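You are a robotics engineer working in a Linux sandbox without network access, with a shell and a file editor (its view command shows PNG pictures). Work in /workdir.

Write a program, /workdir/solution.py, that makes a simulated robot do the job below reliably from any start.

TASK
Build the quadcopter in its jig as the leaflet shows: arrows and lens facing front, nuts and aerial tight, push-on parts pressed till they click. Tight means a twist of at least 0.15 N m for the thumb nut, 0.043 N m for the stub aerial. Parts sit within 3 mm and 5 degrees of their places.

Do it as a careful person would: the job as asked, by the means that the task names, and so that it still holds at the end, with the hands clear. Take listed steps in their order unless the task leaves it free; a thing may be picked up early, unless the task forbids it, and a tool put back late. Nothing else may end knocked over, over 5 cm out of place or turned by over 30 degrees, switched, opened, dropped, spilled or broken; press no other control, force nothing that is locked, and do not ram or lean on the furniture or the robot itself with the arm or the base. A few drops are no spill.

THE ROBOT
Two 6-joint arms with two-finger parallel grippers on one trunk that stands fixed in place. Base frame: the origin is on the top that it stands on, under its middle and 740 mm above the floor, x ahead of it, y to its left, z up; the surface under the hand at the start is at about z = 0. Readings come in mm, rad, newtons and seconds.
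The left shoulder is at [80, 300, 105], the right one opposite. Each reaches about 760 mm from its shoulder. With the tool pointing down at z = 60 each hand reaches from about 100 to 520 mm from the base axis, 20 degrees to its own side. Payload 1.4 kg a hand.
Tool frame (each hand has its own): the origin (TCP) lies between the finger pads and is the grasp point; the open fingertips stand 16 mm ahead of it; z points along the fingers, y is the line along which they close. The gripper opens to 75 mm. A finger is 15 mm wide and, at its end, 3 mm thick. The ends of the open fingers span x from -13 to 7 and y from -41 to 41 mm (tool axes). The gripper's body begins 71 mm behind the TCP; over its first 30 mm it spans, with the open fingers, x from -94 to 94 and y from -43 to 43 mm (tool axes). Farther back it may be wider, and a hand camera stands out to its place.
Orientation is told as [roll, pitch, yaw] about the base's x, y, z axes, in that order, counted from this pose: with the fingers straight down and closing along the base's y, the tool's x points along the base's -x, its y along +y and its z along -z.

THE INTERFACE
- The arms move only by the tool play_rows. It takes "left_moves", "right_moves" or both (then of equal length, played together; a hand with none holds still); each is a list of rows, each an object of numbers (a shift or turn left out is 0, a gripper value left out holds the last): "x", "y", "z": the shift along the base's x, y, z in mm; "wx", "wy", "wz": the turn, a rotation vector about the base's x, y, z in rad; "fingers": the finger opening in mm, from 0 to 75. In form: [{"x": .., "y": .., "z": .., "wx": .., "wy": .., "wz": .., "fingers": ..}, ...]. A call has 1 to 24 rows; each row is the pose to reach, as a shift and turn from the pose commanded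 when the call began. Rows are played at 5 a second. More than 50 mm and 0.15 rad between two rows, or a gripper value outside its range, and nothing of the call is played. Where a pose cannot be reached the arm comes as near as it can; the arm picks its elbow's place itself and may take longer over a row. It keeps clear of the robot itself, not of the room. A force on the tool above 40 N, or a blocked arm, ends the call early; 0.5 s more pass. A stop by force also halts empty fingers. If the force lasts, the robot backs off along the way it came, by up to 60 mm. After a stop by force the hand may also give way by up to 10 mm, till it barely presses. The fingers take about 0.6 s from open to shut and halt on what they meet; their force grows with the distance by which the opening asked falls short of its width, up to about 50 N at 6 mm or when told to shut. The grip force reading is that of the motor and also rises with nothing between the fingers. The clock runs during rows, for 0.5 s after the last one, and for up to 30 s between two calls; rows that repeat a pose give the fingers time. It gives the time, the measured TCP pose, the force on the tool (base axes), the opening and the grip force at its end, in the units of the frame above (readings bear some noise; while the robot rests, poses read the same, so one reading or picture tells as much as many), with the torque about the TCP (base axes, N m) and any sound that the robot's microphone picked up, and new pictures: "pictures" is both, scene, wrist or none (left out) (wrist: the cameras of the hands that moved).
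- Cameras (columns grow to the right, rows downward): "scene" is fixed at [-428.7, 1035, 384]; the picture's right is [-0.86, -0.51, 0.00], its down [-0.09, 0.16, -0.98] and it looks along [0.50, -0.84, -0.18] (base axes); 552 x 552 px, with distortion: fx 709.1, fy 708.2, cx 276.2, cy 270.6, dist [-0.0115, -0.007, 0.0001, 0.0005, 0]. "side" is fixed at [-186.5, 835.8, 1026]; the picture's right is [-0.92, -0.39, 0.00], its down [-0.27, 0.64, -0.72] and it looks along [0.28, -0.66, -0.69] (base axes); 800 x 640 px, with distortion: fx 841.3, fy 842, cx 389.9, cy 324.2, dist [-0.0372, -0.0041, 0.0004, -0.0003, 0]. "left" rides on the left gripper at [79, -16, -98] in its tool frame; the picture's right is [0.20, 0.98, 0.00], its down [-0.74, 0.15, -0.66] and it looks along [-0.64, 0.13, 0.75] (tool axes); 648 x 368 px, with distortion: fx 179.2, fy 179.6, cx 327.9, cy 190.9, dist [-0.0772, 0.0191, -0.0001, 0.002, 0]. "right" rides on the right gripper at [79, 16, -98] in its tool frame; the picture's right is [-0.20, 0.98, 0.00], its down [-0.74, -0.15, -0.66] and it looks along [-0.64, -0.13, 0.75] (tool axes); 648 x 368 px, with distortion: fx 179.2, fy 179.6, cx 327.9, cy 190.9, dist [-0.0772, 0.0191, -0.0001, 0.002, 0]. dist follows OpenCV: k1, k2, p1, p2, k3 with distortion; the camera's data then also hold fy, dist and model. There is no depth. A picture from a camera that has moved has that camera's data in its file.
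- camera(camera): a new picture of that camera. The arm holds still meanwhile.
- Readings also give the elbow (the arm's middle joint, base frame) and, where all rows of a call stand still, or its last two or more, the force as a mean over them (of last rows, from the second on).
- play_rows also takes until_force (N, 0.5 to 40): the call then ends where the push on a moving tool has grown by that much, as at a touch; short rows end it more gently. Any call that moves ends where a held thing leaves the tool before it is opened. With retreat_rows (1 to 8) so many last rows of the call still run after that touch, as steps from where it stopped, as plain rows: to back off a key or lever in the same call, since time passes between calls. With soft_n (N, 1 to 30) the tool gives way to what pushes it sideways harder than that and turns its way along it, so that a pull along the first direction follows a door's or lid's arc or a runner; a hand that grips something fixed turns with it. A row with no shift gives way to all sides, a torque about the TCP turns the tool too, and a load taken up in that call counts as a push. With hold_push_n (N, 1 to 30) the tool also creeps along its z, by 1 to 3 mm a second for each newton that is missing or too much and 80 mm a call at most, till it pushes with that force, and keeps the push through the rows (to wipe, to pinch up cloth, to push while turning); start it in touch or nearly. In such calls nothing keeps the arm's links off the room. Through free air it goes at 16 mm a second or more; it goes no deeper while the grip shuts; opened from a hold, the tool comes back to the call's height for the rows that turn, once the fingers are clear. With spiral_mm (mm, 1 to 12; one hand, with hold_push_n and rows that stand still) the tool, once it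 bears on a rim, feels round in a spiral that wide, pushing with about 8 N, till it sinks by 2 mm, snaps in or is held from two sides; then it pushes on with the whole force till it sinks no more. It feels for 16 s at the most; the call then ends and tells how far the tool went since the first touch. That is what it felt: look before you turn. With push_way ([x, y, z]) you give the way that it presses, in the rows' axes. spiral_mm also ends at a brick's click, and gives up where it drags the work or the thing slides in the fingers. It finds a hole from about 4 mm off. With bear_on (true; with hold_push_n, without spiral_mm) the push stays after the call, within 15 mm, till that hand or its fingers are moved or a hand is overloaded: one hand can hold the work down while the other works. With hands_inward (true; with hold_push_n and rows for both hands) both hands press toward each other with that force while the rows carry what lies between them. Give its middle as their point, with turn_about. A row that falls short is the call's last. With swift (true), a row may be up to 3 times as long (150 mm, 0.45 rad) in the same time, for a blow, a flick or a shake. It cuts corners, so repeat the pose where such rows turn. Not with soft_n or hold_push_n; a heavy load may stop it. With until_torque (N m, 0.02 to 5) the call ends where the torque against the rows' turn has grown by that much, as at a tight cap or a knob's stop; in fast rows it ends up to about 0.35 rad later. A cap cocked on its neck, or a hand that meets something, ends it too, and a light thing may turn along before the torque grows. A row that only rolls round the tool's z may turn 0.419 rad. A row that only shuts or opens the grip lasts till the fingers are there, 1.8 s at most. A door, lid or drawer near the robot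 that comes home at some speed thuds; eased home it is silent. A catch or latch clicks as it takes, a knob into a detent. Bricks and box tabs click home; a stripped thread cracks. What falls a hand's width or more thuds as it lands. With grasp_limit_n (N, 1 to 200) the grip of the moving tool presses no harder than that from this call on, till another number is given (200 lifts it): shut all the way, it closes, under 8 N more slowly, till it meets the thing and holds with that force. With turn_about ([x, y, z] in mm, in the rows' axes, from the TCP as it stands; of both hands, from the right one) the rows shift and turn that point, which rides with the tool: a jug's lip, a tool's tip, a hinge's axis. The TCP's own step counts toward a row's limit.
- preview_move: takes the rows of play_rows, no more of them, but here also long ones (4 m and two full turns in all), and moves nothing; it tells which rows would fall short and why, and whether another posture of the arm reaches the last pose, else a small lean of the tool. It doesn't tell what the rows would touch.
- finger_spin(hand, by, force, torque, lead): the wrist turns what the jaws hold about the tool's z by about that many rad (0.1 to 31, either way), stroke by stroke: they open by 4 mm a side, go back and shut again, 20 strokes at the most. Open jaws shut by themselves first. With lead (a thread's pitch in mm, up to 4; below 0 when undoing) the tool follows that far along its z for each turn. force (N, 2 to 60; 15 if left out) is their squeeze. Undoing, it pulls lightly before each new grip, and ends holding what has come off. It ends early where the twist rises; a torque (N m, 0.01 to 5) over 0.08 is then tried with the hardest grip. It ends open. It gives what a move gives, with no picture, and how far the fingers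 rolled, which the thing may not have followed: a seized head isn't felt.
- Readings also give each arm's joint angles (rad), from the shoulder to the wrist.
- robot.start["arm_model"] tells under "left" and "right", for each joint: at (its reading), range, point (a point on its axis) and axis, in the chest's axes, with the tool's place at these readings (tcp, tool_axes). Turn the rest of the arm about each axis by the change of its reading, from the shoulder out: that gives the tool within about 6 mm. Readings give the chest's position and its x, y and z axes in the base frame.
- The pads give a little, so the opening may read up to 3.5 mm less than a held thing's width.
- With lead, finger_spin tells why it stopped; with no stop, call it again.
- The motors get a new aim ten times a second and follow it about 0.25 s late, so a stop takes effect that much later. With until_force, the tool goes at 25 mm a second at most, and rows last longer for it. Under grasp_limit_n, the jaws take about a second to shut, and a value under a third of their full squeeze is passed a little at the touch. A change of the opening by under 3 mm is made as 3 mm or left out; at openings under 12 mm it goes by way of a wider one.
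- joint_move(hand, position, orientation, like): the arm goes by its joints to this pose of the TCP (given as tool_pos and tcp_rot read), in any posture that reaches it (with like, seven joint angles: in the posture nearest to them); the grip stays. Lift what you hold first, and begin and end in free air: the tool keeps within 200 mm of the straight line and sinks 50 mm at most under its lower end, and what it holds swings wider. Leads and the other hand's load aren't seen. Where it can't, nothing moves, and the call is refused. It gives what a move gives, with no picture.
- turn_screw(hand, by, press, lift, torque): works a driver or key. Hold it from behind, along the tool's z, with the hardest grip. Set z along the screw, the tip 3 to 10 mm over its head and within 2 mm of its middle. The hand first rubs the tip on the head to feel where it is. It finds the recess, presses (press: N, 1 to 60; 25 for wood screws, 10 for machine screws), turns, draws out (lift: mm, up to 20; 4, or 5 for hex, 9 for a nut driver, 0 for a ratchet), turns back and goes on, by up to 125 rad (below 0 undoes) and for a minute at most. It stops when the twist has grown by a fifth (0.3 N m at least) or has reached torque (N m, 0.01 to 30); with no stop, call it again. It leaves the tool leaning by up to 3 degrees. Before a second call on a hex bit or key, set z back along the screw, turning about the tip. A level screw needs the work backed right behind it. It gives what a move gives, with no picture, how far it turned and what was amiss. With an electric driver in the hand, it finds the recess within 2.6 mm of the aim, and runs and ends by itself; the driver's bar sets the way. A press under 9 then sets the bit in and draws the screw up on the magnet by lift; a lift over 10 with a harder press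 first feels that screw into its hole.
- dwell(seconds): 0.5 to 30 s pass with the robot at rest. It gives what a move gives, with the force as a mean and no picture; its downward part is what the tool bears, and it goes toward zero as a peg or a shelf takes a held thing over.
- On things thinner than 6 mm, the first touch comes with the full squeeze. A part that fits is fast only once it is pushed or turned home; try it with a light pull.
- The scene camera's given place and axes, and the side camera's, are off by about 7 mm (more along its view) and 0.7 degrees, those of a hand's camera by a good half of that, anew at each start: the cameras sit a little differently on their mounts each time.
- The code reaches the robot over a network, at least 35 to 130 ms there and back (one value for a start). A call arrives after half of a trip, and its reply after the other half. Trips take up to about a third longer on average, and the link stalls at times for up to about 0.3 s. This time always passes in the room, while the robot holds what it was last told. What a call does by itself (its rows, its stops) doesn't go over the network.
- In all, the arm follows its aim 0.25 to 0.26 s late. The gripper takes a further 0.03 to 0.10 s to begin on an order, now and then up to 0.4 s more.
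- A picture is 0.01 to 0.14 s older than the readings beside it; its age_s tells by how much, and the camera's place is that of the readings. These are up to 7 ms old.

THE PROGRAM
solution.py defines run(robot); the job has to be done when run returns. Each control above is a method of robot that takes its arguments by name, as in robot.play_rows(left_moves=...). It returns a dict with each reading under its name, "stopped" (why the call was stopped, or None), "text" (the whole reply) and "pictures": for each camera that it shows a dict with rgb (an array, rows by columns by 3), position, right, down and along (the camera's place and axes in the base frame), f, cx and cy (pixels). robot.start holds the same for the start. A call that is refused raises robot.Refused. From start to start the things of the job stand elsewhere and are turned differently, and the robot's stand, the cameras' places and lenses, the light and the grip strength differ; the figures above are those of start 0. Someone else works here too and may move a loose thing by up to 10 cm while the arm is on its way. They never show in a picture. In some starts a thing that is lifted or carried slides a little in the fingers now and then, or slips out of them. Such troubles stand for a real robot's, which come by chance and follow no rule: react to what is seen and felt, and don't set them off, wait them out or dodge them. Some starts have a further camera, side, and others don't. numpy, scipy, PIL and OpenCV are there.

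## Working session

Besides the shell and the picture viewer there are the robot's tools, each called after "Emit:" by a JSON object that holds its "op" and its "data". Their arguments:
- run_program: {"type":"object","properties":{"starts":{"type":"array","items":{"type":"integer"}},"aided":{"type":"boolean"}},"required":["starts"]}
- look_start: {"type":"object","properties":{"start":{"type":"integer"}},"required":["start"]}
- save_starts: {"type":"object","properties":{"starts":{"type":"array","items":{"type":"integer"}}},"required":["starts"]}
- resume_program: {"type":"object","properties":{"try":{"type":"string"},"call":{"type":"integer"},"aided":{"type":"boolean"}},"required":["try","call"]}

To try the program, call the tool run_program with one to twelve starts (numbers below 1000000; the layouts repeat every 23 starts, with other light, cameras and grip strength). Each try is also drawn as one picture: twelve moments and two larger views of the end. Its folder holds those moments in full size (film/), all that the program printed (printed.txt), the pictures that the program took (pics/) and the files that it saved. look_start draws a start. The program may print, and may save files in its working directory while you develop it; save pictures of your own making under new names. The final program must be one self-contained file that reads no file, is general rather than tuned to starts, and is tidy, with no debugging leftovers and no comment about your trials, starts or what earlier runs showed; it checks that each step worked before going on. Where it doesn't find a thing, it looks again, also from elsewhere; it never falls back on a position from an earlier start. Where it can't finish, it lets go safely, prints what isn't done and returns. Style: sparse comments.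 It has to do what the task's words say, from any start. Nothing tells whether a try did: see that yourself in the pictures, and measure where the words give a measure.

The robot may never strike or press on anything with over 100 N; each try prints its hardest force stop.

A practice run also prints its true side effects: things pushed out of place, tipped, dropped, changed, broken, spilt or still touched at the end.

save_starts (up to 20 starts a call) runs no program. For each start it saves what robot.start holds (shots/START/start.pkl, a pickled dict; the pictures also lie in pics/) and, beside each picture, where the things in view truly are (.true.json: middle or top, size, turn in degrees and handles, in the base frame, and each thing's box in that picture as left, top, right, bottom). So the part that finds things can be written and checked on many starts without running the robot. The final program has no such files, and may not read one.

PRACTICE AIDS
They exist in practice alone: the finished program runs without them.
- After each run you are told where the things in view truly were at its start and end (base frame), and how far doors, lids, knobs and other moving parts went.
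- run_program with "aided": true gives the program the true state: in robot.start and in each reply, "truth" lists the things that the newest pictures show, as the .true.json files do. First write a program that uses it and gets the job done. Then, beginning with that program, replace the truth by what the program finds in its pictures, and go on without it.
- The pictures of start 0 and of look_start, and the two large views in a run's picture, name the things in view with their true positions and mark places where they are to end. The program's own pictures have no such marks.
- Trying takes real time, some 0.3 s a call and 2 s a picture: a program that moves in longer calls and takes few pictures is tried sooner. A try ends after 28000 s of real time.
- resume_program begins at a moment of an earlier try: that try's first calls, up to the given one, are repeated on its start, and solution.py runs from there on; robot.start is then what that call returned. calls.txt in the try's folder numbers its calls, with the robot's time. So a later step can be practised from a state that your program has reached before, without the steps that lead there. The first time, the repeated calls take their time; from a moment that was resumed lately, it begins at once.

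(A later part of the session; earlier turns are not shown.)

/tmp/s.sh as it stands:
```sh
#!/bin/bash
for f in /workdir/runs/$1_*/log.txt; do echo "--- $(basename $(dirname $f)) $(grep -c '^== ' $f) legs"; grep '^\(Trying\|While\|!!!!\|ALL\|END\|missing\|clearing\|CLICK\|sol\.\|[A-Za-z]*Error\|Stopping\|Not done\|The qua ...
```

```bash
cd /workdir && cat src/h_cell.py
```

```text
# ---------------------------------------------------------------- the workplace

GAZES = np.array([rz(a) @ ry(-p) @ rx(s) @ DOWN for a in np.arange(24) * PI / 12
                  for p in (-0.35, -0.15, 0, 0.15, 0.3, 0.45, 0.65) for s in (-0.4, -0.2, 0, 0.2, 0.4)])
PARKED = np.array([0, -0.25, 1.8, 1.35, PI / 2, 0])
RAISED = np.array([0, 0.1, 1.2, 1.35, PI / 2, 0])
RETREATS = [(20, 0, 0), (45, 0, 0), (30, 25, 0), (55, 45, 0), (100, 0, 0), (90, 70, 0), (160, 40, 0)] + [
    (up, back, turn * PI / 4) for up, back in ((25, 30), (8, 35), (50, 70)) for turn in (4, 2, -2, 1, -1, 3, -3, 0)]
LIFTS = np.array([(0, -lift, bend, 0, 0, 0) for lift, bend in ((0.06, 0), (0.15, 0.05), (0.3, 0.15), (0.1, -0.15))])
SIGHT = unit(np.array([0, -0.42, 1]))
FLOOR_GRID = grid((-60, -720), (860, 680), 4)


def best_run(gains, places):
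    """The ends of the stretch with the largest sum, and that sum."""
    total = np.r_[0, gains.cumsum()]
    end = (total - np.minimum.accumulate(total)).argmax()
    start = total[:end + 1].argmin()
    edges = np.r_[places - 2, places[-1] + 2]
    return edges[start], edges[end], total[end] - total[start]


class Cell:
    """The two arms, what they have found, and their ways through it."""

    def __init__(self, robot):
        self.cal = Calibration()
        self.hands = [Hand(robot, side, self.cal) for side in SIDES]
        self.jig, self.parts, self.views, self.surveyed = None, [], [], False
        self.table, self.table_turn = np.array([[-20., -425.], [735., 340.]]), 0.0
        self.leaflet, self.measured = (455, -330, 330), False
        self.lay_ground()

    def other(self, hand):
        return self.hands[1 - self.hands.index(hand)]

    def off_table(self, points):
        """Distances beyond the table's front, right, back and left edges."""
        local = points[..., :2] @ rz(self.table_turn)[:2, :2]
        return np.concatenate([self.table[0] - local, local - self.table[1]], -1)

    def lay_ground(self):
        """The heights of all that never moves. Walls stand at the back and right, other work lies on the left."""
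        x, y = Heights.cells()
        cos, sin = np.float32([np.cos(self.table_turn), np.sin(self.table_turn)])
        u, v, ground = x * cos + y * sin, y * cos - x * sin, np.zeros(Heights.SHAPE, np.int16)
        (front, right), (back, left) = self.table
        self.top = (u > front) & (u < back) & (v > right) & (v < left)
        wall, (foot, low, high) = 15 * self.measured, self.leaflet
        other_work = np.where(v > left + 110, 300 if self.measured else 70, 70)
        for part in self.parts:
            if part.state == 'loose' and self.off_table(part.middle())[3] > -15:
                away = np.hypot(x - part.middle()[0], y - part.middle()[1]) - part.kind.radius
                other_work = np.select([away < 22, away < 110], [0, np.minimum(other_work // 2, 75)], other_work)
        blocks = [(v > left + 20, other_work), ((u > back + wall) | (v < right - wall) | (np.hypot(np.maximum(x, 0), y) < 28), 900),
                  ((v > low - 4) & (v < high + 4), np.clip((u - foot) * 1.6 + 6, 0, 265))]
        blocks += [(np.hypot(x, y) < r, height) for r, height in ((40, 112), (51, 72), (57, 52))]
        for side in SIDES:
            a, b, _ = np.float32(apply(self.cal.foot(side), SHOULDER[side]))
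            blocks += [(np.hypot(x - a, y - b) < 46, 170),
                       ((abs(x - a + 7) < 43) & (abs(y - b) < 106), np.clip(72 - 0.6 * abs(y - b), 0, 60))]
        for where, height in blocks:
            np.maximum(ground, where * np.int16(10 * height), out=ground)
        self.ground = Heights(ground)
        self.remap()

    def heights_without(self, part, to_come=()):
        return Heights(self.ground.map, [apply(b.T, s.points) for b in [*self.standing(part), *to_come] for s in b.model.solids])

    def remap(self):
        """Until the parts are known, anything may stand on the table."""
        self.heights = self.heights_without(None) if self.surveyed else Heights(np.maximum(self.ground.map, 620))

    def room(self, hand, q, extra=10):
        frames = hand.frames(q)
        load = None if hand.load is None else apply(self.cal.mount(hand.side) @ hand.grip, hand.load.kind.skin)
        return np.min([self.heights.room(hand.side, frames, hand.gap, extra, load), apart(frames, self.other(hand).frames()) + 5,
                       off_itself(hand.side, q, hand.gap) + 6 - max(extra, 8)], 0)

    def clear_way(self, hand, a, b, extra=10, least=6):
        return self.room(hand, np.linspace(a, b, int(abs(b - a).max() / 0.025) + 3), extra).min() > least

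    def retreats(self, hand, q):
        """Postures above or beside this one: with the tool kept as it is where that can be, or lifted from the shoulder."""
        T = hand.tool(q)
        inward = unit((SHOULDER[hand.side] - T[:3, 3]) * [1, 1, 0])
        found = hand.readings(np.array([shifted(T, up * UP + rz(turn) @ inward * back) for up, back, turn in RETREATS]))
        found = np.r_[found[np.isfinite(found).all(1)], q + LIFTS]
        return hand.within_range(found[np.argsort(hand.slack(found) < 0.02, kind='stable')])

    def ways_out(self, hand, q):
        """This posture, and roomy ones near it to which the way from it is clear."""
        extra = 1 if self.room(hand, q, 1) > -3 else -5
        least, ways = min(4, self.room(hand, q, extra) - 1), [q]
        for way in self.retreats(hand, q):
            if len(ways) < 7 and self.room(hand, way) > 6 and self.clear_way(hand, q, way, extra, least):
                ways.append(way)
        return ways

    def work_free(self, hand):
        """Moves a hand that has no clear way out to where it has more room."""
        found = self.retreats(hand, hand.q)
        ways = np.array([np.linspace(hand.q, way, 9)[1:] for way in found])
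        hand.sweep(found[(np.minimum(self.room(hand, ways, -5), 5).sum(1) + np.minimum(self.room(hand, found), 10)).argmax()], 15)

    def route(self, hand, q, start=None):
        if hand.slack(q) < -0.02:
            return None
        starts, ends = self.ways_out(hand, hand.q if start is None else start), self.ways_out(hand, q)
        for i, j in sorted(itertools.product(range(len(starts)), range(len(ends))), key=sum):
            if self.clear_way(hand, starts[i], ends[j]):
                return [starts[i]] * (i > 0) + [ends[j]] + [q] * (j > 0)
        for via in [PARKED, *(np.where(np.arange(6) % 5, raised, share * starts[0] + (1 - share) * q)
                              for raised in (PARKED, RAISED) for share in (0.5, 0, 1, 0.25, 0.75))]:
            i = next((i for i, way in enumerate(starts) if self.clear_way(hand, way, via)), None)
            j = next((j for j, way in enumerate(ends) if i is not None and self.clear_way(hand, via, way)), None)
            if j is not None:
                return [starts[i]] * (i > 0) + [via, ends[j]] + [q] * (j > 0)
        return None

    def hand_out(self):
        return max(self.hands, key=lambda hand: abs(hand.q - PARKED).max())

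    def park(self, hand):
        if abs(hand.q - PARKED).max() > 0.15:
            self.travel(hand, PARKED, False)

    def travel(self, hand, q, make_way=True):
        if make_way:
            self.park(self.other(hand))
        way = self.route(hand, q)
        if way is None and self.route(hand, PARKED) is None:
            self.work_free(hand)
            way = self.route(hand, q)
        if way is None:
            raise Fault(f'the {hand.side} arm has no free way')
        for step in way:
            hand.sweep(step)

    # ------------------------------------------------------------ looking

    def viewpoints(self, hand, target, distances):
        """Postures that look at a point, with how slanted the view is and the distance."""
        mount = self.cal.mount(hand.side)
        ray = mount[:3, :3] @ SIGHT
        T = np.array([pose(target - R @ (mount[:3, 3] + d * ray), R) for R in GAZES for d in distances])
        q, slant = hand.readings(T), np.arccos(-T[:, 2, :3] @ ray)
        good = np.flatnonzero((hand.slack(q) > 0.1) & (q[:, 2] < 2.5) & (slant < 1.0))
        good = good[self.room(hand, q[good], 16) > 18] if len(good) else good
        return q[good], slant[good], np.tile(distances, len(GAZES))[good]

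    def look_from(self, hand, postures, cost):
        """A picture from the cheapest of the postures that the arm can get to."""
        for k in np.argsort(cost)[:6]:
            if self.route(hand, postures[k]):
                with contextlib.suppress(Fault):
                    self.travel(hand, postures[k])
                    return self.look(hand)
        return None

    def look_at(self, hand, target, distance=250, slant=0.0):
        self.park(self.other(hand))
        q, slants, distances = self.viewpoints(hand, target, distance * np.array([0.85, 1, 1.15, 1.35]))
        return self.look_from(hand, q, 1.5 * (slants - slant) ** 2 + abs(distances - distance) / 150
                              + 0.1 * abs(q - hand.q).max(1, initial=0))

    def look(self, hand):
        view = hand.picture()
        self.place_view(view)
        self.tone(hand, view)
        return view

    def place_view(self, view):
        mount = self.cal.mount(view.side)
        view.T = self.cal.tool(view.side, view.q, view.lag) @ mount
        view.riders = [(gripper_model(round(view.gap)), inv(mount))]

    def on_table(self, spots, margin=12, beyond=0):
        """beyond is how much of the bench that joins the table on the left counts as well."""
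        off = self.off_table(spots)
        next_door = (off[..., :3].max(-1) < 0) & (off[..., 3] > 0) & (off[..., 3] < beyond)
        return next_door | (off.max(-1) < margin) & (self.ground.above(spots * [1, 1, 0], 0) > -10)

    def tone(self, hand, view):
        """Evens out a picture's colours and marks where loose parts could show."""
        pixels = grid((1.5, 1.5), view.size, 4)
        shape, spots = pixels.shape[:2], view.on_plane(pixels, 0)
        unhidden = view.trace(view.with_riders([]), view.rays(pixels))[0] < 0
        free = unhidden & self.on_table(spots, 3)
        likely = free | unhidden & self.on_table(view.on_plane(pixels, 30), beyond=130)
        view.free = cv2.resize(np.uint8(likely.reshape(shape)), tuple(view.size), interpolation=cv2.INTER_NEAREST) > 0
        if self.measured:
            view.brink = (*rz(self.table_turn)[:2, 1], self.table[1, 1])
        if self.jig:
            free &= abs(apply(inv(self.jig.T), spots)[:, :2]).max(1) > 99
        free = free.reshape(shape)
        small = reduced(view, shape)[free]
        if len(small) > 300:
            blueness = tones(small) @ [0, -1, 1]
            hand.table_colours.append(np.median(small[blueness > np.percentile(blueness, 85) - 0.1], 0))
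        even_out(view, free, np.median(hand.table_colours or [TABLE], 0))

    def measure_table(self):
        """Finds the table's edges and the leaflet's foot from where the pictures show bare table."""
        spots = np.concatenate([FLOOR_GRID, 0 * FLOOR_GRID[..., :1]], -1)
        votes = 0
        for view in self.views:
            self.place_view(view)
            local = apply(inv(view.T), spots)
            uv = view.pixels(local)
            tone = view.sample(uv, 'tones') - tones(TABLE)
            votes += ((norm(tone[..., 1:]) < 0.055) & (abs(tone[..., 0]) < 0.55) & view.inside(uv, 2)
                      & (local[..., 2] > 0.35 * norm(local)) & (norm(local) < 750))
        us, vs, best = FLOOR_GRID[0, :, 0], FLOOR_GRID[:, 0, 1], None
        for turn in np.arange(-6, 6.1, 0.5) * DEG:
            cells = np.float32((FLOOR_GRID @ rz(-turn)[:2, :2] - FLOOR_GRID[0, 0]) / 4)
            bare = cv2.remap(np.float32(votes >= 2), cells, None, cv2.INTER_LINEAR)
            right, left, across = best_run(bare[:, (us > 120) & (us < 480)].mean(1) - 0.3, vs)
            _, back, along = best_run(bare[(vs > right) & (vs < left)].mean(0) - 0.2, us)
            if best is None or across + along > best[0]:
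                best = across + along, turn, bare, right, left, back
        _, self.table_turn, bare, right, left, back = best
        self.table, self.measured = np.array([[-20, right], [back, left]]), True
        u, v = self.jig.T[:2, 3] @ rz(self.table_turn)[:2, :2]
        foot = best_run(np.where(us > u + 104, 0.5 - bare[abs(vs - v) < 130].mean(0), -1), us)[0]
        strip = 0.35 - bare[:, (us > foot + 6) & (us < foot + 50)].mean(1)
        self.leaflet = (foot, *best_run(np.where(abs(vs - v) < 300, strip, -1), vs)[:2])
        self.lay_ground()

    def open_to(self, view, spots):
        """Which spots a view shows from near by and from well above."""
        self.place_view(view)
        rays = spots - view.T[:3, 3]
        passing = spots - np.linspace(0.4, 0.9, 6)[:, None, None] * rays
        return (view.inside(view.project(spots), 20) & (norm(rays) < 350) & (unit(rays)[:, 2] < -0.55)
                & (view.trace(view.with_riders([]), unit(rays))[0] < 0) & (self.ground.above(passing, 0).min(0) > 0))

    def survey(self, views, times):
        """Adds views until every spot within reach has been seen so many times."""
        spots = grid(self.table[0] + [90, 30], self.table[1] + [-30, 50], 30).reshape(-1, 2)
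        spots = np.c_[spots, np.zeros(len(spots))] @ rz(-self.table_turn)
        spots = spots[self.on_table(spots, 0, 50) & (abs(spots - self.jig.T[:3, 3]).max(1) > 105)]
        seen = sum((self.open_to(view, spots) for view in views), np.zeros(len(spots)))
        for hand, sign in zip(self.hands, (1, -1)):
            own = (sign * spots[:, 1] > 0) & (norm(spots - SHOULDER[hand.side]) < 680)
            for _ in range(7):
                wanting = spots[own & (seen < times)]
                if len(wanting) < 3:
                    break
                around = norm(wanting[:, None] - wanting) < 120
                target = wanting[around.sum(1).argmax()]
                own &= norm(spots - target) > 45
                view = self.look_at(hand, target)
                if view:
                    views.append(view)
                    seen += self.open_to(view, spots)

    def sight_jig(self, view):
        """Finds the jig in a view and learns the arm's errors from it."""
        seen = None
        if self.jig and any(s[0] == view.side for s in self.cal.sightings):
            seen = Body(self.jig.model, self.jig.T, spread_of(8, 3))
            fit([view], [seen], (6, 4, 3, 2), coarse=12)
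        if seen is None or seen.support < 0.58:
            seen = find_jig(view)
        if seen is None or seen.support < 0.5 or seen.extent < 450:
            return False
        if self.jig is None:
            self.jig = Body(JIG.model, resting(JIG, 0, seen.T[:2, 3], heading(seen.T)))
            self.jig.anchor = self.jig.T, spread_of((100, 100, 0.01), (0.01, 0.01, 30))
        self.cal.add(view, self.jig, seen.T, 4 * seen.doubt + spread_of(0.35, 0.1))
        self.cal.solve(3)
        return True

    def calibrate(self, hand):
        """Looks at the jig from postures that differ as much as can be."""
        self.park(self.other(hand))
        been, sighted = [], 0
        for _ in range(16):
            centre = self.jig.T[:3, 3] if self.jig else np.array([360., 0, 0])
            q, slant, _ = self.viewpoints(hand, centre + 15 * UP, np.array([205, 250, 310] if sighted > 1 else [260, 300]))
            novelty = np.min([norm((q - b) * [1.5, 2, 2, 1.5, 1.5, 0.7]) for b in been], 0) if been else 0
            view = self.look_from(hand, q, (0.8 if sighted > 1 else 3) * slant ** 2 - novelty)
            been.append(hand.q)
            if view is not None:
                hand.find_mount(view)
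                self.place_view(view)
                self.views.append(view)
                sighted += self.sight_jig(view)
            if sighted >= 7:
                return
        raise Fault(f'the {hand.side} camera has not found the jig')

    # ------------------------------------------------------------ finding the parts

    def standing(self, but=None):
        return [self.jig] + [part for part in self.parts if part.state != 'held' and part is not but]

    def missing(self, kind):
        return kind.count - sum(part.kind is kind for part in self.parts)

    def second_looks(self, part, views):
        """The part as the nearest views that take it in have it."""
        near = [(norm(part.middle() - view.T[:3, 3]), k) for k, view in enumerate(views)
                if view.inside(view.project(part.middle()), 12)]
        looks = []
        for distance, k in sorted(near):
            if distance < 430 and (len(looks) < 4 or sum(seen.looks_right() for _, seen in looks) < 3):
                seen = refit(views[k], part, self.standing(part), 6, 4)
                looks += [(views[k], seen)] * int(seen.shown > 0.75)
        return looks

    def find_parts(self, views, anyhow=False):
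        """Adds the missing parts that the views show; with anyhow also those that have tipped or lie off the table."""
        keys = list(dict.fromkeys(kind.key for kind in KINDS if self.missing(kind)))
        patches = [{key: blots(view, key, view.free) for key in keys} for view in views]
        beyond = 115 if anyhow else 20
        for key in keys:
            kinds = [kind for kind in KINDS if kind.key == key]
            seeds = [(view.on_plane(middle, 10)[0], view, middle, area)
                     for view, found in zip(views, patches) for middle, area in found[key]]
            seeds.sort(key=lambda seed: norm(seed[0] - seed[1].T[:3, 3]) + 500 * (self.off_table(seed[0])[3] > 12))
            tried = []
            for at, view, middle, area in seeds:
                patch = view.rays(middle + grid((-2, -2), (3, 3), 2))
                if (not any(map(self.missing, kinds)) or norm(at - view.T[:3, 3]) > 480 or self.off_table(at)[3] > beyond + 20
                        or sum(norm(at - t) < 15 for t in tried) > 3 or (view.trace(self.standing(), patch)[0] >= 0).any()):
                    continue
                part = explain(view, middle, area, kinds, self.standing(), anyhow)
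                tried += [at] * (part is not None)
                if part and self.missing(part.kind) and part.looks_right() and self.on_table(part.middle(), beyond=beyond):
                    looks = [(v, seen) for v, seen in self.second_looks(part, views) if v is not view]
                    if sum(seen.looks_right() for _, seen in looks) >= min(0.3 * len(looks), 2):
                        self.parts.append(part)
                        self.learn_from(part, [(view, part)] + looks)

    def learn_from(self, part, looks):
        """Uses the lines of sight to a loose part to learn the arms' errors away from the jig."""
        part.mark = Body(part.model, part.T)
        part.mark.anchor = part.T, spread_of((50, 50, 0.2), (0.1, 0.1, 40))
        for view, seen in looks:
            if seen.looks_right():
                ray = unit(seen.T[:3, 3] - view.T[:3, 3])
                doubt = spread_of(0.9, 20)
                doubt[:3, :3] += 12 ** 2 * np.outer(ray, ray)
                self.cal.add(view, part.mark, seen.T, doubt)

    def take_stock(self):
        """Learns the arms' errors, the table and the parts."""
        for hand in self.hands:
            self.park(hand)
        for hand in self.hands:
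            self.calibrate(hand)
            self.park(hand)
            self.views.append(self.look(hand))
        for times in (2, 4, 6):
            self.measure_table()
            self.survey(self.views, times)
            self.measure_table()
            for view in self.views:
                self.tone(self.hands[SIDES.index(view.side)], view)
            self.find_parts(self.views, anyhow=times > 4)
            self.cal.solve(3)
            for part in self.parts:
                part.T = laid_flat(part.kind, part.rest, pose(part.mark.T[:3, 3], part.T[:3, :3]))
            if not any(map(self.missing, KINDS)):
                break
        self.jig.anchor = self.jig.T, spread_of(0.01, 0.01)
        dump_views(self.views)  # DEV
        self.surveyed, self.views = True, []
        self.lay_ground()

    def review(self, view, around, within=200):
        """Checks the loose parts near a point against a view, and looks for those that have gone."""
        gone = []
        for part in self.parts:
            if part.state == 'loose' and norm(part.middle() - around) < within and norm(part.middle() - view.T[:3, 3]) < 330:
                seen = refit(view, part, self.standing(part), 4, 5)
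                if seen.looks_right():
                    part.T = seen.T if norm(part.middle() - around) < 20 else part.T
                elif seen.shown > 0.8 and seen.is_gone():
                    note('gone', view, seen, part.kind.name)
                    gone.append(part)
        if gone:
            self.find_again(gone, [view])
        return not gone

    def find_again(self, gone, views, *kinds):
        self.parts = [part for part in self.parts if part not in gone]
        self.find_parts(views, anyhow=True)
        self.search([*kinds, *(part.kind for part in gone)], [part.middle() for part in gone], views)

    def search(self, kinds, near=(), views=()):
        """Looks for missing parts, first near some points and then all over the table."""
        self.surveyed, views = False, list(views)
        self.remap()
        for point, (distance, slant), hand in itertools.product(near, ((280, 0), (230, 0.55)), self.hands):
            if any(map(self.missing, kinds)) and not hand.load:
                views += filter(None, [self.look_at(hand, point, distance, slant)])
                self.find_parts(views, anyhow=True)
        for times in (1, 3):
            if any(map(self.missing, kinds)):
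                self.survey(views, times)
                self.find_parts(views, anyhow=True)
        self.surveyed = True
        self.lay_ground()
```

```bash
cd /workdir && cat src/i_plan.py src/j_goals.py src/g_hand.py
```

```text
# ---------------------------------------------------------------- planning grasps

# The fingers close along axis on point, reach depth past it and stay floor above the table. A hold with a
# penalty only serves for carrying. What is held is either round about the part's z, and may then be taken from
# any side, or has faces: their normal and how far they are apart.
Hold = collections.namedtuple('Hold', 'point axis width depth floor penalty any_side faces', defaults=[0, False, None])
Leg = collections.namedtuple('Leg', 'cost hand hold grasp source target rest last')
ALONG_X, ALONG_Y, ALONG_Z = (1, 0, 0), (0, 1, 0), (0, 0, 1)


def by_faces(point, axis, width, depth, floor, penalty=0):
    return Hold(point, axis, width, depth, floor, penalty, faces=(axis, width))


HOLDS = {ARM: [by_faces((x, 0, 4.2), ALONG_Y, 16.2, 4, 0.3, 0.3 * (x != -70)) for x in (-70, -83, -50, -28)]
         + [Hold((0, 0, 15), ALONG_Y, 23.4, 8, 5.5, 0.1, True)],
         BOARD: [by_faces((0, 0, 10.5), axis, 27, 7, 4) for axis in (ALONG_X, ALONG_Y)],
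         NUT: [Hold((0, 0, 14.3), ALONG_Y, 25, 7, 5, 0, True)],
         CONTROLLER: [by_faces((0, 0, 6.5), axis, 32, 6, 1.2) for axis in (ALONG_X, ALONG_Y)],
         DOME: [Hold((0, 0, 20), ALONG_Y, 55, 10, 8, 0, True)],
         BATTERY: [by_faces((0, 0, 18), ALONG_X, 29, 7, 10), by_faces((0, 0, 18), ALONG_Y, 56, 7, 10)]
         + [by_faces((0, y, 18), ALONG_X, 29, 7, 4, 0.3) for y in (-18, 18)],
         NOSE: [by_faces((0, 0, 15), ALONG_Y, 21.9, 7, 7.5), by_faces((-3.5, 0, 16), ALONG_X, 27, 7, 4, 0.3)],
         PUCK: [Hold((0, 0, 28.5), ALONG_Y, 25.8, 7, 10, 0, True), Hold((0, 0, 7), ALONG_Y, 17.3, 6, 3, 0.3),
                by_faces((0, 0, 17), ALONG_Z, 35, 6, 3, 0.5)],
         AERIAL: [Hold((0, 0, 36), ALONG_Y, 12.7, 11, 10, 0, True), Hold((0, 0, 18), ALONG_Y, 13.5, 6, 3, 0.3)],
         TEAL_PROP: [Hold((0, 0, 10), ALONG_Y, 12, 6, 4), Hold((0, 0, 10), ALONG_Y, 12, 6, 1, 0.2),
                     Hold((0, 0, 11.5), ALONG_Y, 12, 4, 7.2, 0.3, True)]}
HOLDS[ORANGE_PROP] = HOLDS[TEAL_PROP]
SCREWED = (NUT, AERIAL)
HOVER, FINGER_END, REGRASP_COST = 22, 15.8, 4
LAST_RESORTS = sorted(itertools.product((0, 3, 7, 14), (0, 0.15, -0.15, 0.3, -0.3, 0.5, -0.5)), key=lambda way: way[0] + 35 * abs(way[1]))


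def opening(hold, taking):
    return min(hold.width + (14 if taking and not hold.penalty else 9), 75)


@functools.cache
def holds(kind, rest, rough):
    """The proper holds, or the rough ones, which may also be askew."""
    if not rough:
        return [hold for hold in HOLDS[kind] if not hold.penalty]
    R, found = kind.rests[rest][:3, :3], []
    for hold in HOLDS[kind]:
        any_way = hold.any_side and abs(R[2, 2]) > 0.9
        turns = (0,) if any_way and not kind.fold else range(0, 180, 15) if any_way else (0, -14, 14, -28, 28, -42, 42)
        for turn, cant in itertools.product(np.array(turns) * DEG, (0, -0.25, 0.25)):
            axis, askew = rz(turn) @ R @ hold.axis, 0 if any_way else abs(turn)
            found.append(hold._replace(axis=tuple(unit(axis + cant * UP) @ R), floor=min(hold.floor, 7.2),
                                       width=hold.width / np.cos(askew) + 14 * np.tan(askew) + 12 * abs(cant),
                                       penalty=0.1 + hold.penalty + 4 * askew + 8 * abs(cant)))
    return found


@functools.lru_cache(1)
def alone(kind, rest):
    return Heights(0, [apply(kind.rests[rest], s.points) for s in kind.model.solids])


@functools.cache
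def grasps(kind, rest, hold):
    """Tool poses in the part's frame by which it can be taken from the table."""
    T, found = kind.rests[rest], []
    point, axis = apply(T, hold.point), T[:3, :3] @ hold.axis
    tilts = np.arange(-54, 55, 6) if hold.penalty else np.arange(-36, 37, 9) if rest == 0 else np.r_[-48:-31:2, -14, 0, 14, 32:49:2]
    for y, tilt in itertools.product((axis, -axis) if abs(axis[2]) < 0.3 else (), tilts * DEG):
        z = unit(y * y[2] - UP)
        R = np.c_[np.cross(y, z), y, z] @ ry(tilt)
        spare = point[2] - (hold.floor if rest == 0 else 0.7) - 6.2 * abs(np.sin(tilt)) - abs(y[2]) * opening(hold, True) / 2
        depth = min(hold.depth, spare / -R[2, 2])
        tool = pose(point + (depth - FINGER_END) * R[:, 2], R)
        body = np.vstack([finger_points(FINGER_ROOT, hold.width + 2), finger_points(FINGER_TIP, hold.width + 5), *HAND.values()])
        if depth > 1 and alone(kind, rest).above(apply(tool, body), 0).min() > -0.5:
            found.append(inv(T) @ tool)
    return np.array(found).reshape(-1, 4, 4)


def twins(kind, T):
    """The poses in which a part looks as it does at T."""
    n = kind.fold or (24 if abs(T[2, 2]) > 0.9 else 1)
    return np.array([T @ pose(R=rz(2 * PI * k / n)) for k in range(n)])


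class Planner:
    """Finds the cheapest way to bring a part to its goal, if need be by putting it down and taking it anew.

    places are the poses in which a leg can end, first those at the goal, and to_go what is left to pay from each.
    """

    def __init__(self, cell, part, goal, to_come=()):
        self.cell, self.part, self.kind = cell, part, part.kind
        self.heights = cell.heights_without(part, to_come)
        self.places = twins(self.kind, goal)
        self.ends = len(self.places)
        self.rests, self.to_go = np.zeros(self.ends, int), np.zeros(self.ends)

    def costs(self, hand, poses, grasp, gap, lean, hover=HOVER):
        """For each grasp (rows) and pose of the part: how awkward it is to hold it there."""
        tools = poses @ grasp[:, None]
        q, above = hand.readings(tools), hand.readings(pose(hover * UP) @ tools)
        ease = np.minimum(hand.slack(q), hand.slack(above))
        cost, good = np.full(ease.shape, np.inf), ease > 0.035
        if good.any():
            frames = hand.frames(q[good])
            free, snug, roomy = (self.heights.room(hand.side, frames, gap, extra) > -0.2 for extra in (-5, 0, 4))
            own = np.minimum(off_itself(hand.side, q[good], gap), off_itself(hand.side, above[good], gap))
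            free &= (apart(frames, self.cell.other(hand).frames(PARKED)) > 8) & (own > -6)
            failures = sum(abs(q[good] - bad).max(1) < 0.2 for bad in hand.failed)
            cost[good] = np.where(free, 0.06 / ease[good] + 1.5 * ~roomy + 15 * ~snug + 6 * failures
                                  + 4 * (own < 9) + 10 * (own < 5) + lean * (1 + tools[good][:, 2, 2]), np.inf)
        return cost

    def onward(self, hand, hold, grasp, rest):
        """The cost of bringing the part, so held, to each of the places."""
        ends, gap = self.places[:self.ends], opening(hold, False)
        fitting = np.full((len(grasp), self.ends), np.inf)
        if rest == 0 and not hold.penalty:
            fitting = self.costs(hand, ends, grasp, gap + 5 * (self.kind in SCREWED), 30, ENTRY[self.kind] + 8)
            if self.kind in SCREWED:
                ahead, behind = (np.cumprod([np.roll(fitting < 15, way * k, 1) for k in range(16)], 0).sum(0) for way in (1, -1))
                fitting = np.where((np.minimum(ahead, behind) > 1) & (ahead + behind > 5), fitting + 40 / (ahead + behind + 1), np.inf)
        return np.c_[fitting, self.costs(hand, self.places[self.ends:], grasp, gap, 8) + REGRASP_COST]

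    def stations(self):
        """Ways to put the part down in free places, spread over where the arms work best."""
        kind, spots = self.kind, grid((110, -420), (440, 421), 12).reshape(-1, 2)
        free = cv2.distanceTransform(np.uint8((self.heights.map < 20) & self.cell.top), cv2.DIST_L2, 3)
        rests = {0, self.part.rest} | {k for k, T in enumerate(kind.rests) if self.part.T[2, 2] < -0.5 and abs(T[2, 2]) < 0.6}
        found = []
        for rest in rests:
            for turn in np.arange(12 // len(twins(kind, kind.rests[rest])) or 1) * PI / 6:
                outline = cv2.convexHull(np.float32(apply(resting(kind, rest, (0, 0), turn), kind.skin)[:, :2]))[:, 0]
                outline = np.vstack([outline, (outline + np.roll(outline, 1, 0)) / 2, outline / 2])
                room = Heights.lookup(free, spots[:, None] + outline).min(1)
                for wish in (170, 0), (200, 80), (200, -80), (320, 210), (320, -210), (270, 0), (230, 180), (230, -180):
                    merit = np.where(room > 9, np.minimum(room, 45) - 0.3 * norm(spots - wish), -np.inf)
                    if np.isfinite(merit.max()):
                        found.append((rest, twins(kind, resting(kind, rest, spots[merit.argmax()], turn))))
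                        room = np.where(norm(spots - spots[merit.argmax()]) < 35, 0, room)
        return found

    def add_stations(self):
        found = self.stations()
        owner = np.repeat(range(len(found)), [len(poses) for _, poses in found])
        spots, rests, moves = np.concatenate([poses for _, poses in found]), np.array([r for r, _ in found])[owner], []
        self.places, self.rests = np.r_[self.places, spots], np.r_[self.rests, rests]
        for hand, rest in itertools.product(self.cell.hands, set(rests)):
            for hold in holds(self.kind, rest, False):
                grasp = grasps(self.kind, rest, hold)
                if len(grasp):
                    take = self.costs(hand, spots[rests == rest], grasp, opening(hold, True), 8)
                    moves.append((owner[rests == rest], take, self.onward(hand, hold, grasp, rest)))
        left = np.full(len(found), np.inf)
        for _ in range(4):
            self.to_go = np.r_[np.zeros(self.ends), left[owner]]
            for owners, take, onward in moves:
                np.minimum.at(left, owners, (take + (onward + self.to_go).min(1)[:, None]).min(0))

    def best_leg(self, rough=False):
        sources, rest, options, legs = twins(self.kind, self.part.T), self.part.rest, [], []
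        for hand, hold in itertools.product(self.cell.hands, holds(self.kind, rest, rough)):
            grasp = grasps(self.kind, rest, hold)
            take = self.costs(hand, sources, grasp, opening(hold, True), 8) + hold.penalty
            able = np.isfinite(take).any(1)
            if able.any():
                options.append((take.min(), hand, hold, grasp[able], take[able]))
        for least, hand, hold, grasp, take in sorted(options, key=lambda option: option[0]):
            if not rough or len(legs) < 6:
                total = take.min(1)[:, None] + self.onward(hand, hold, grasp, rest) + self.to_go
                g, k = np.unravel_index(total.argmin(), total.shape)
                if np.isfinite(total[g, k]):
                    legs.append(Leg(total[g, k], hand, hold, grasp[g], sources[take[g].argmin()], self.places[k],
                                    self.rests[k], k < self.ends))
        return min(legs, key=lambda leg: leg.cost, default=None)

    def first_leg(self):
        leg = self.best_leg()
        if leg is None or leg.cost > REGRASP_COST + 1.5:
            self.add_stations()
            leg = self.best_leg()
        if leg is None or leg.cost > 20:
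            leg = min(filter(None, [leg, self.best_leg(rough=True)]), key=lambda leg: leg.cost, default=None)
        return leg

    def way_down(self, leg, grasp):
        """Where best to put the part down, given how it truly lies in the fingers; if need be it leans or drops a little."""
        self.add_stations()
        for drop, lean in LAST_RESORTS:
            places = self.places[self.ends:] @ pose(R=rot(lean * grasp[:3, 1]))
            places[:, 2, 3] += drop - placed(places, self.kind.model.corners)[..., 2].min(1)
            total = self.costs(leg.hand, places, grasp[None], opening(leg.hold, False), 8)[0] + np.minimum(self.to_go[self.ends:], 50)
            k = total.argmin()
            if np.isfinite(total[k]):
                return leg._replace(grasp=grasp, target=places[k], rest=self.rests[self.ends + k], last=False)
        raise Fault(f'there is no place to put the {self.kind.name} down')


# ---------------------------------------------------------------- the leaflet

def seat(x, y, z, turn=0.0):
    return pose((x, y, DECK + z), rz(turn))


# host is the step whose part carries this one; None stands for the base plate.
Step = collections.namedtuple('Step', 'kind seat host', defaults=[None])
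ARM_SEATS = [seat(79.9 * a, 79.9 * b, 0, np.arctan2(b, a)) for a, b in CORNERS]
STEPS = ([Step(ARM, T) for T in ARM_SEATS] + [Step(BOARD, seat(0, 0, 5.3))]
         + [Step(NUT, seat(STUD * a, STUD * b, 7.8)) for a, b in CORNERS]
         + [Step(CONTROLLER, seat(0, 0, 18.5), 4), Step(DOME, seat(0, 0, 7.8), 4), Step(BATTERY, seat(68.8, 0, 0)),
            Step(NOSE, seat(-62.7, 0, 0)), Step(PUCK, seat(0, MAST, 0)), Step(AERIAL, seat(0, -MAST, 6.4))]
         + [Step(TEAL_PROP if k % 2 else ORANGE_PROP, T @ pose(20.8 * UP), k) for k, T in enumerate(ARM_SEATS)])
CLAMPED, BOLTED = 6, 9
# How high over its seat a part first meets what guides it.
ENTRY = {ARM: 20.8, BOARD: 15.5, NUT: 13, CONTROLLER: 5.6, DOME: 20.1, BATTERY: 7.9, NOSE: 5.2, PUCK: 10, AERIAL: 5.8,
         TEAL_PROP: 7, ORANGE_PROP: 7}


# ---------------------------------------------------------------- one arm

BAND = np.array([0.15, 0.27, 0.2, 0.17, 0.17, 0.15]) * DEG
STIFFNESS = np.array([80., 80, 80, 10, 10, 10])
ROW_KEYS = ('x', 'y', 'z', 'wx', 'wy', 'wz')


class Fault(Exception):
    """A step went wrong, and may be tried again."""


class Moved(Fault):
    """A part no longer lies where it was seen."""


class GiveUp(Exception):
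    """The job cannot be finished."""


class Hand:
    """An arm with its gripper and camera.

    q is what the joints read and aim what they were last told; friction keeps the two up to BAND apart.
    load is the part in the fingers and grip its pose in the camera's frame. failed lists postures that went wrong.
    """

    def __init__(self, robot, side, calibration):
        self.robot, self.side, self.cal = robot, side, calibration
        self.q = self.load = self.hold = self.grip = self.held_gap = None
        self.sounds = []
        self.lag, self.finger_fits, self.table_colours, self.failed = 0.0, [], [], []
        self.read(robot.start)
        self.aim = self.q

    def read(self, reply):
        turn = Rotation.from_euler('xyz', reply[self.side + '_tcp_rot']).as_matrix() @ DOWN
        q = joints(self.side, pose(reply[self.side + '_tool_pos'], turn))
        q = np.where(np.isfinite(q), q, np.delete(reply[self.side + '_joint angles'], 2))
        if self.q is not None:
            self.lag = np.clip(self.lag + (q[0] - self.q[0]) / (0.08 * DEG), -1, 1)
        self.q, self.reply = q, reply
        self.sounds += [str(reply['heard'])] if reply.get('heard') else []
        self.gap, self.force = reply[self.side + '_finger_gap'], np.array(reply[self.side + '_force'])

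    def frames(self, q=None):
        return self.cal.frames(self.side, self.q if q is None else q, self.lag)

    def tool(self, q=None):
        return self.frames(q)[..., -1, :, :] @ FLANGE

    def camera(self):
        return self.tool() @ self.cal.mount(self.side)

    def readings(self, T):
        return self.cal.readings(self.side, T, self.lag)

    def slack(self, q):
        """Both the readings and the true angles have to stay within the joints' ranges."""
        return np.minimum(slack(q), slack(q + self.cal.errors[self.side][OFFSET]) - 0.02)

    def within_range(self, q):
        offset = self.cal.errors[self.side][OFFSET]
        return np.clip(q, JOINT_LOW + np.maximum(0.02 - offset, 0) + 0.03, JOINT_HIGH - np.maximum(0.02 + offset, 0) - 0.03)

    def play(self, aims, fingers=None, look=False, **how):
        """Plays joint aims as rows and tells why they were stopped, if they were. fingers maps rows to openings."""
        if not np.isfinite(aims).all():
            raise Fault(f'the {self.side} arm cannot reach there')
        jump = gap_between(forward(self.side, aims[0]), forward(self.side, self.aim))
        if max(norm(jump[:3]) / 49, norm(jump[3:]) / 0.145) > (3 if how.get('swift') else 1):
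            self.ease(aims[0], 0)
        for k in range(0, len(aims), 24):
            start = forward(self.side, self.aim)
            steps = np.array([gap_between(T, start) for T in forward(self.side, aims[k:k + 24])])
            for before, step in zip(steps[:, 3:], steps[1:, 3:]):
                step -= 2 * PI * unit(step) * (norm(step - before) > PI)
            rows = [dict(zip(ROW_KEYS, step.tolist())) for step in steps]
            for row, gap in (fingers or {}).items():
                if k <= row < k + 24:
                    rows[row - k]['fingers'] = float(gap)
            try:
                self.read(self.robot.play_rows(**{self.side + '_moves': rows}, pictures='wrist' if look else 'none', **how))
            except self.robot.Refused as refusal:
                raise Fault(f'a move was refused: {refusal}') from None
            stopped = self.reply['stopped'] or 'short' in self.reply['text'] and 'fell short'
            self.aim = self.q if stopped else aims[k:k + 24][-1]
            if self.load and self.gap < self.held_gap - 6:
                raise Fault(f'the {self.load.kind.name} has slipped out')
            if stopped:
                return stopped
        return None

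    def sweep(self, q, stride=40):
        """Goes straight through joint space, easing in and out."""
        lead = np.where(abs(q - self.q) > 0.3 * DEG, np.sign(q - self.q) * BAND, self.aim - self.q)
        T = forward(self.side, np.linspace(self.aim, q + lead, 21))
        moves, turns = norm(np.diff(T[:, :3, 3], axis=0)), norm(norm(np.diff(T[:, :3, :3], axis=0))) / np.sqrt(2)
        steps = np.r_[0.4, np.ones(int(20 * max(moves.max() / stride, turns.max() / 0.125))), 0.6, 0.25, 0.06]
        aims = self.aim + (steps.cumsum() / steps.sum())[:, None] * (q + lead - self.aim)
        stopped = self.play(aims)
        if not stopped and abs(self.q - q).max() > 1.5 * DEG:
            stopped = self.play(np.array([self.aim] * 4))
        miss = gap_between(forward(self.side, q), forward(self.side, self.q))
        if stopped or norm(miss[:3]) > 12 or norm(miss[3:]) > 5 * DEG:
            note('held up', said(self), self.q, q, self)
            self.relax()
            raise Fault(f'the {self.side} arm was held up on its way')
        self.aim = self.aim + 0.4 * (self.q - q)

    def line(self, T, stride=10, **how):
        """Goes in a straight line to a true pose."""
        here = self.tool()
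        step = gap_between(T, here)
        n = int(max(norm(step[:3]) / stride, norm(step[3:]) / 0.1)) + 1
        q = self.readings(np.array([nudged(here, step * k / n) for k in range(n + 1)]))
        if self.slack(q[1:]).min() < min(self.slack(q[0]), 0):
            raise Fault(f'the {self.side} arm cannot reach there')
        way, lead = q[-1] - q[0], self.aim - self.q
        lead = np.where(abs(way) > 0.07 * DEG, np.sign(way) * np.maximum(np.sign(way) * lead, 0.8 * BAND), lead)
        return self.play(q[1:] + np.clip(lead, -3 * BAND, 3 * BAND), **how)

    def settle(self, T, within=0.7, tries=3):
        """Takes out what friction has left between the tool and a pose."""
        for _ in range(tries):
            miss = gap_between(T, self.tool())
            if norm(miss[:3] * [1, 1, 0.7]) < within and norm(miss[3:]) < within * DEG:
                break
            self.line(T)

    def rise(self, height):
        """Goes straight up, as far as the arm reaches."""
        ups = np.array([shifted(self.tool(), h * UP) for h in np.linspace(height, 1, 9)])
        within = self.slack(self.readings(ups)) > 0.002
        if within.any():
            self.line(ups[within.argmax()])

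    def bear_down(self, T, force):
        """Pushes straight down on what holds the tool up at T, and tells how high the tool then truly is."""
        q = self.readings(T)
        frames = links(self.side, q)
        torques = force * np.cross(joint_axes(frames), forward(self.side, q)[:3, 3] - frames[:, :3, 3])[:, 2] / 1000
        flex = torques * self.cal.errors[self.side][FLEX]
        self.ease(q - flex - torques / STIFFNESS)
        return self.tool(self.q + flex)[2, 3]

    def ease(self, aim, rest=2):
        """Shifts the aim gently, and waits there for so many rows."""
        step = gap_between(forward(self.side, aim), forward(self.side, self.aim))
        n = int(max(norm(step[:3]) / 8, norm(step[3:]) / 0.05)) + 1
        return self.play(np.vstack([np.linspace(self.aim, aim, n + 1)[1:]] + [aim] * rest))

    def relax(self):
        """Stops pressing on whatever the arm touches, and takes where it comes to rest as the aim."""
        self.ease(self.q)
        self.aim = self.q

    def fingers(self, gap):
        self.play(np.array([self.aim] * 3), {0: gap})

    def picture(self):
        self.play(self.aim[None], look=True)
        view = View(self.reply['pictures'][self.side], self.camera())
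        view.side, view.q, view.lag, view.gap = self.side, self.q, self.lag, self.gap
        return view

    def find_mount(self, view):
        """Places the camera on the gripper by where it sees the open fingers."""
        seen, fingers = copy.copy(view), Body(gripper_model(round(self.gap)), np.eye(4))
        seen.T, seen.spread, seen.riders = MOUNT[self.side], spread_of(2.6, 0.4), []
        fit([seen], [fingers], (7, 4, 2.5))
        if fingers.support > 0.55:
            self.finger_fits.append(gap_between(seen.T, MOUNT[self.side]))
            self.cal.set_mount(self.side, np.median(self.finger_fits, 0), seen.doubt)
```

```bash
cd /workdir && /tmp/s.sh 044 | head -90; tail -30 runs/044_start89/log.txt | cut -c1-200; ls runs/044_start89
```

```text
--- 044_start101 28 legs
      1 missing []
      1 Trying again: the motor arm has slid in the fingers.
      2 Trying again: the right arm has no free way.
      1 ALL DONE []
      1 END t 1995 cpu 142 rss 271
--- 044_start81 26 legs
      1 missing []
      1 ALL DONE []
      1 END t 2121 cpu 142 rss 271
--- 044_start82 26 legs
      1 missing []
      3 Trying again: the right hand has met something.
      1 Trying again: the left arm was held up on its way.
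      1 ALL DONE []
      1 END t 2278 cpu 138 rss 267
--- 044_start83 29 legs
      1 missing []
      1 Trying again: the motor arm has slid in the fingers.
      2 Trying again: the battery has slid in the fingers.
      1 Trying again: the orange propeller is not where it was.
      1 ALL DONE []
      1 END t 2113 cpu 138 rss 271
--- 044_start84 25 legs
      1 missing []
      1 Trying again: something has been moved.
      1 ALL DONE []
      1 END t 2039 cpu 130 rss 270
--- 044_start85 24 legs
      1 missing []
      1 Trying again: the left hand has met something.
      1 Trying again: the thumb nut has slid in the fingers.
      1 ALL DONE []
      1 END t 2179 cpu 134 rss 272
--- 044_start86 29 legs
      1 missing []
      1 Trying again: the motor arm has slipped out.
      1 Trying again: something has been moved.
      1 Trying again: the motor arm has slipped out.
      4 Trying again: the right hand has met something.
      1 ALL DONE []
      1 END t 2303 cpu 146 rss 269
--- 044_start87 28 legs
      1 missing []
      1 ALL DONE []
      1 END t 2260 cpu 145 rss 268
--- 044_start88 22 legs
      1 missing []
      1 ALL DONE ['a nose camera has not clicked']
      1 END t 2181 cpu 134 rss 267
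--- 044_start89 27 legs
      1 missing []
      1 !!!! GIVEUP no orange propeller is within reach
      1 ALL DONE ['a orange propeller cannot be seen in its place']
      1 END t 2416 cpu 163 rss 279
--- 044_start90 24 legs
      1 missing []
      1 Trying again: the motor arm has slipped out.
      1 Trying again: the battery has slid in the fingers.
      1 ALL DONE []
      1 END t 1996 cpu 130 rss 267
--- 044_start91 26 legs
      1 missing []
      1 ALL DONE []
      1 END t 2285 cpu 144 rss 270
lowered [-0.5 -0.1 -0.3  0.2 -0.3 -0. ] gap 11.8 F [1.4 0.2 2.4]  TRUE [[304.0, -1.0, 61.0], 137.0, 0]
 push 8 sunk 0.1 [ 0.8 -0.9 -1.  -0.4 -0.2  0. ] gap 11.8 F [0.8 0.  7.5]  TRUE [[304.0, -1.0, 61.0], 137.0, 0]
 push 13 sunk 0.4 [ 0.8 -1.3 -1.9 -0.4 -0.4  0. ] gap 11.8 F [-0.9 -0.3 12.5]  TRUE [[304.0, -1.0, 61.0], 137.0, 0]
 push 17 sunk 1.2 [ 1.4 -1.7 -3.2 -0.5 -0.5 -0. ] gap 11.8 F [ 0.5  0.1 15.9] heard: snap TRUE [[304.0, -1.0, 60.0], 137.0, 1]
fitted #192 sup 0.82 ext 198 match 0.66 shown 1.00 [ 0.4 -0.1  0.5 -0.1  0.   0.4]
## step 19 call 1273 t 2378 cpu 147 rss 279
fitted #193 sup 0.67 ext 282 match 0.11 shown 0.33 [ 0.1  0.1 -0.2 -0.1 -0.1 -0.3]
fitted #194 sup 0.51 ext 134 match 0.05 shown 0.26 [-0.2 -0.5 -0.1 -0.  -0.   0. ]
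fitted #195 sup 0.69 ext 121 match 0.23 shown 0.26 [ 0.1  0.2 -0.2 -0.  -0.   0.3]
fitted #196 sup 0.59 ext 232 match 0.15 shown 0.30 [-0.1 -0.4 -0.1 -0.1  0.1 -0.5]
fitted #197 sup 0.37 ext 448 match 0.04 shown 0.38 [ 0.1 -0.   0.1  0.1 -0.  -0. ]
fitted #198 sup 0.91 ext 161 match 0.84 shown 1.00 [ 0.3 -0.3  0.4 -0.  -0.2 -0. ]
fitted #199 sup 0.68 ext 135 match 0.26 shown 1.00 [ 0.   0.2  0.  -0.1 -0.1 -0. ]
fitted #200 sup 0.76 ext 131 match 0.68 shown 1.00 [ 0.1  0.1  0.  -0.1  0.  -0. ]
fitted #201 sup 0.64 ext 167 match 0.55 shown 1.00 [ 0.3 -0.1  0.4 -0.   0.1 -0. ]
fitted #202 sup 0.91 ext 192 match 0.82 shown 1.00 [ 0.  -0.6  0.2 -0.2 -0.  -0. ]
fitted #203 sup 0.84 ext 185 match 0.66 shown 1.00 [ 0.6  0.6  0.2 -0.1 -0.1 -0. ]
fitted #204 sup 0.78 ext 79 match 0.52 shown 0.99 [-0.2  0.4 -0.  -0.1 -0.1  0.1]
fitted #205 sup 0.98 ext 27 match 0.64 shown 1.00 [ 0.1  0.3  0.  -0.1 -0.   0. ]
fitted #206 sup 0.66 ext 95 match 0.22 shown 1.00 [ 0.1  0.1 -0.3 -0.2 -0.1 -0. ]
fitted #207 sup 0.87 ext 193 match 0.36 shown 0.52 [-0.2 -0.2  0.4  0.  -0.  -0.7]
fitted #208 sup 0.88 ext 134 match 0.62 shown 1.00 [ 0.1 -0.4  0.   0.   0.  -0.1]
fitted #209 sup 0.04 ext 127 match -0.29 shown 1.00 [ 0.4 -0.2  0.   0.   0.  -0.1]
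fitted #210 sup 0.79 ext 160 match 0.31 shown 0.46 [ 0.4 -0.3  0.2  0.  -0.   0.3]
fitted #211 sup 0.57 ext 161 match 0.67 shown 1.00 [-0.1 -0.1  0.3 -0.  -0.1 -0. ]
fitted #212 sup 0.01 ext 189 match -0.43 shown 1.00 [ 0.2  0.   0.   0.   0.  -0. ]
fitted #213 sup 0.22 ext 55 match -0.02 shown 0.29 [ 0.8 -0.1  0.1  0.   0.  -0.2]
fitted #214 sup 0.00 ext 95 match -0.13 shown 0.40 [ 0.2 -0.   0.  -0.   0.   0. ]
ALL DONE ['a orange propeller cannot be seen in its place']
END t 2416 cpu 163 rss 279
calls.txt
ck_1005_s14.pkl
ck_1075_s15.pkl
ck_112_s1.pkl
ck_1213_s16.pkl
ck_1242_s17.pkl
ck_1247_s18.pkl
ck_1273_s19.pkl
ck_143_s2.pkl
ck_189_s3.pkl
ck_237_s4.pkl
ck_267_s5.pkl
ck_585_s6.pkl
ck_651_s7.pkl
ck_66_s0.pkl
ck_715_s8.pkl
ck_771_s9.pkl
ck_802_s10.pkl
ck_831_s11.pkl
ck_884_s12.pkl
ck_923_s13.pkl
film
film.png
log.txt
notes.pkl
pics
plays.pkl
printed.txt
solution.py
views.pkl
```

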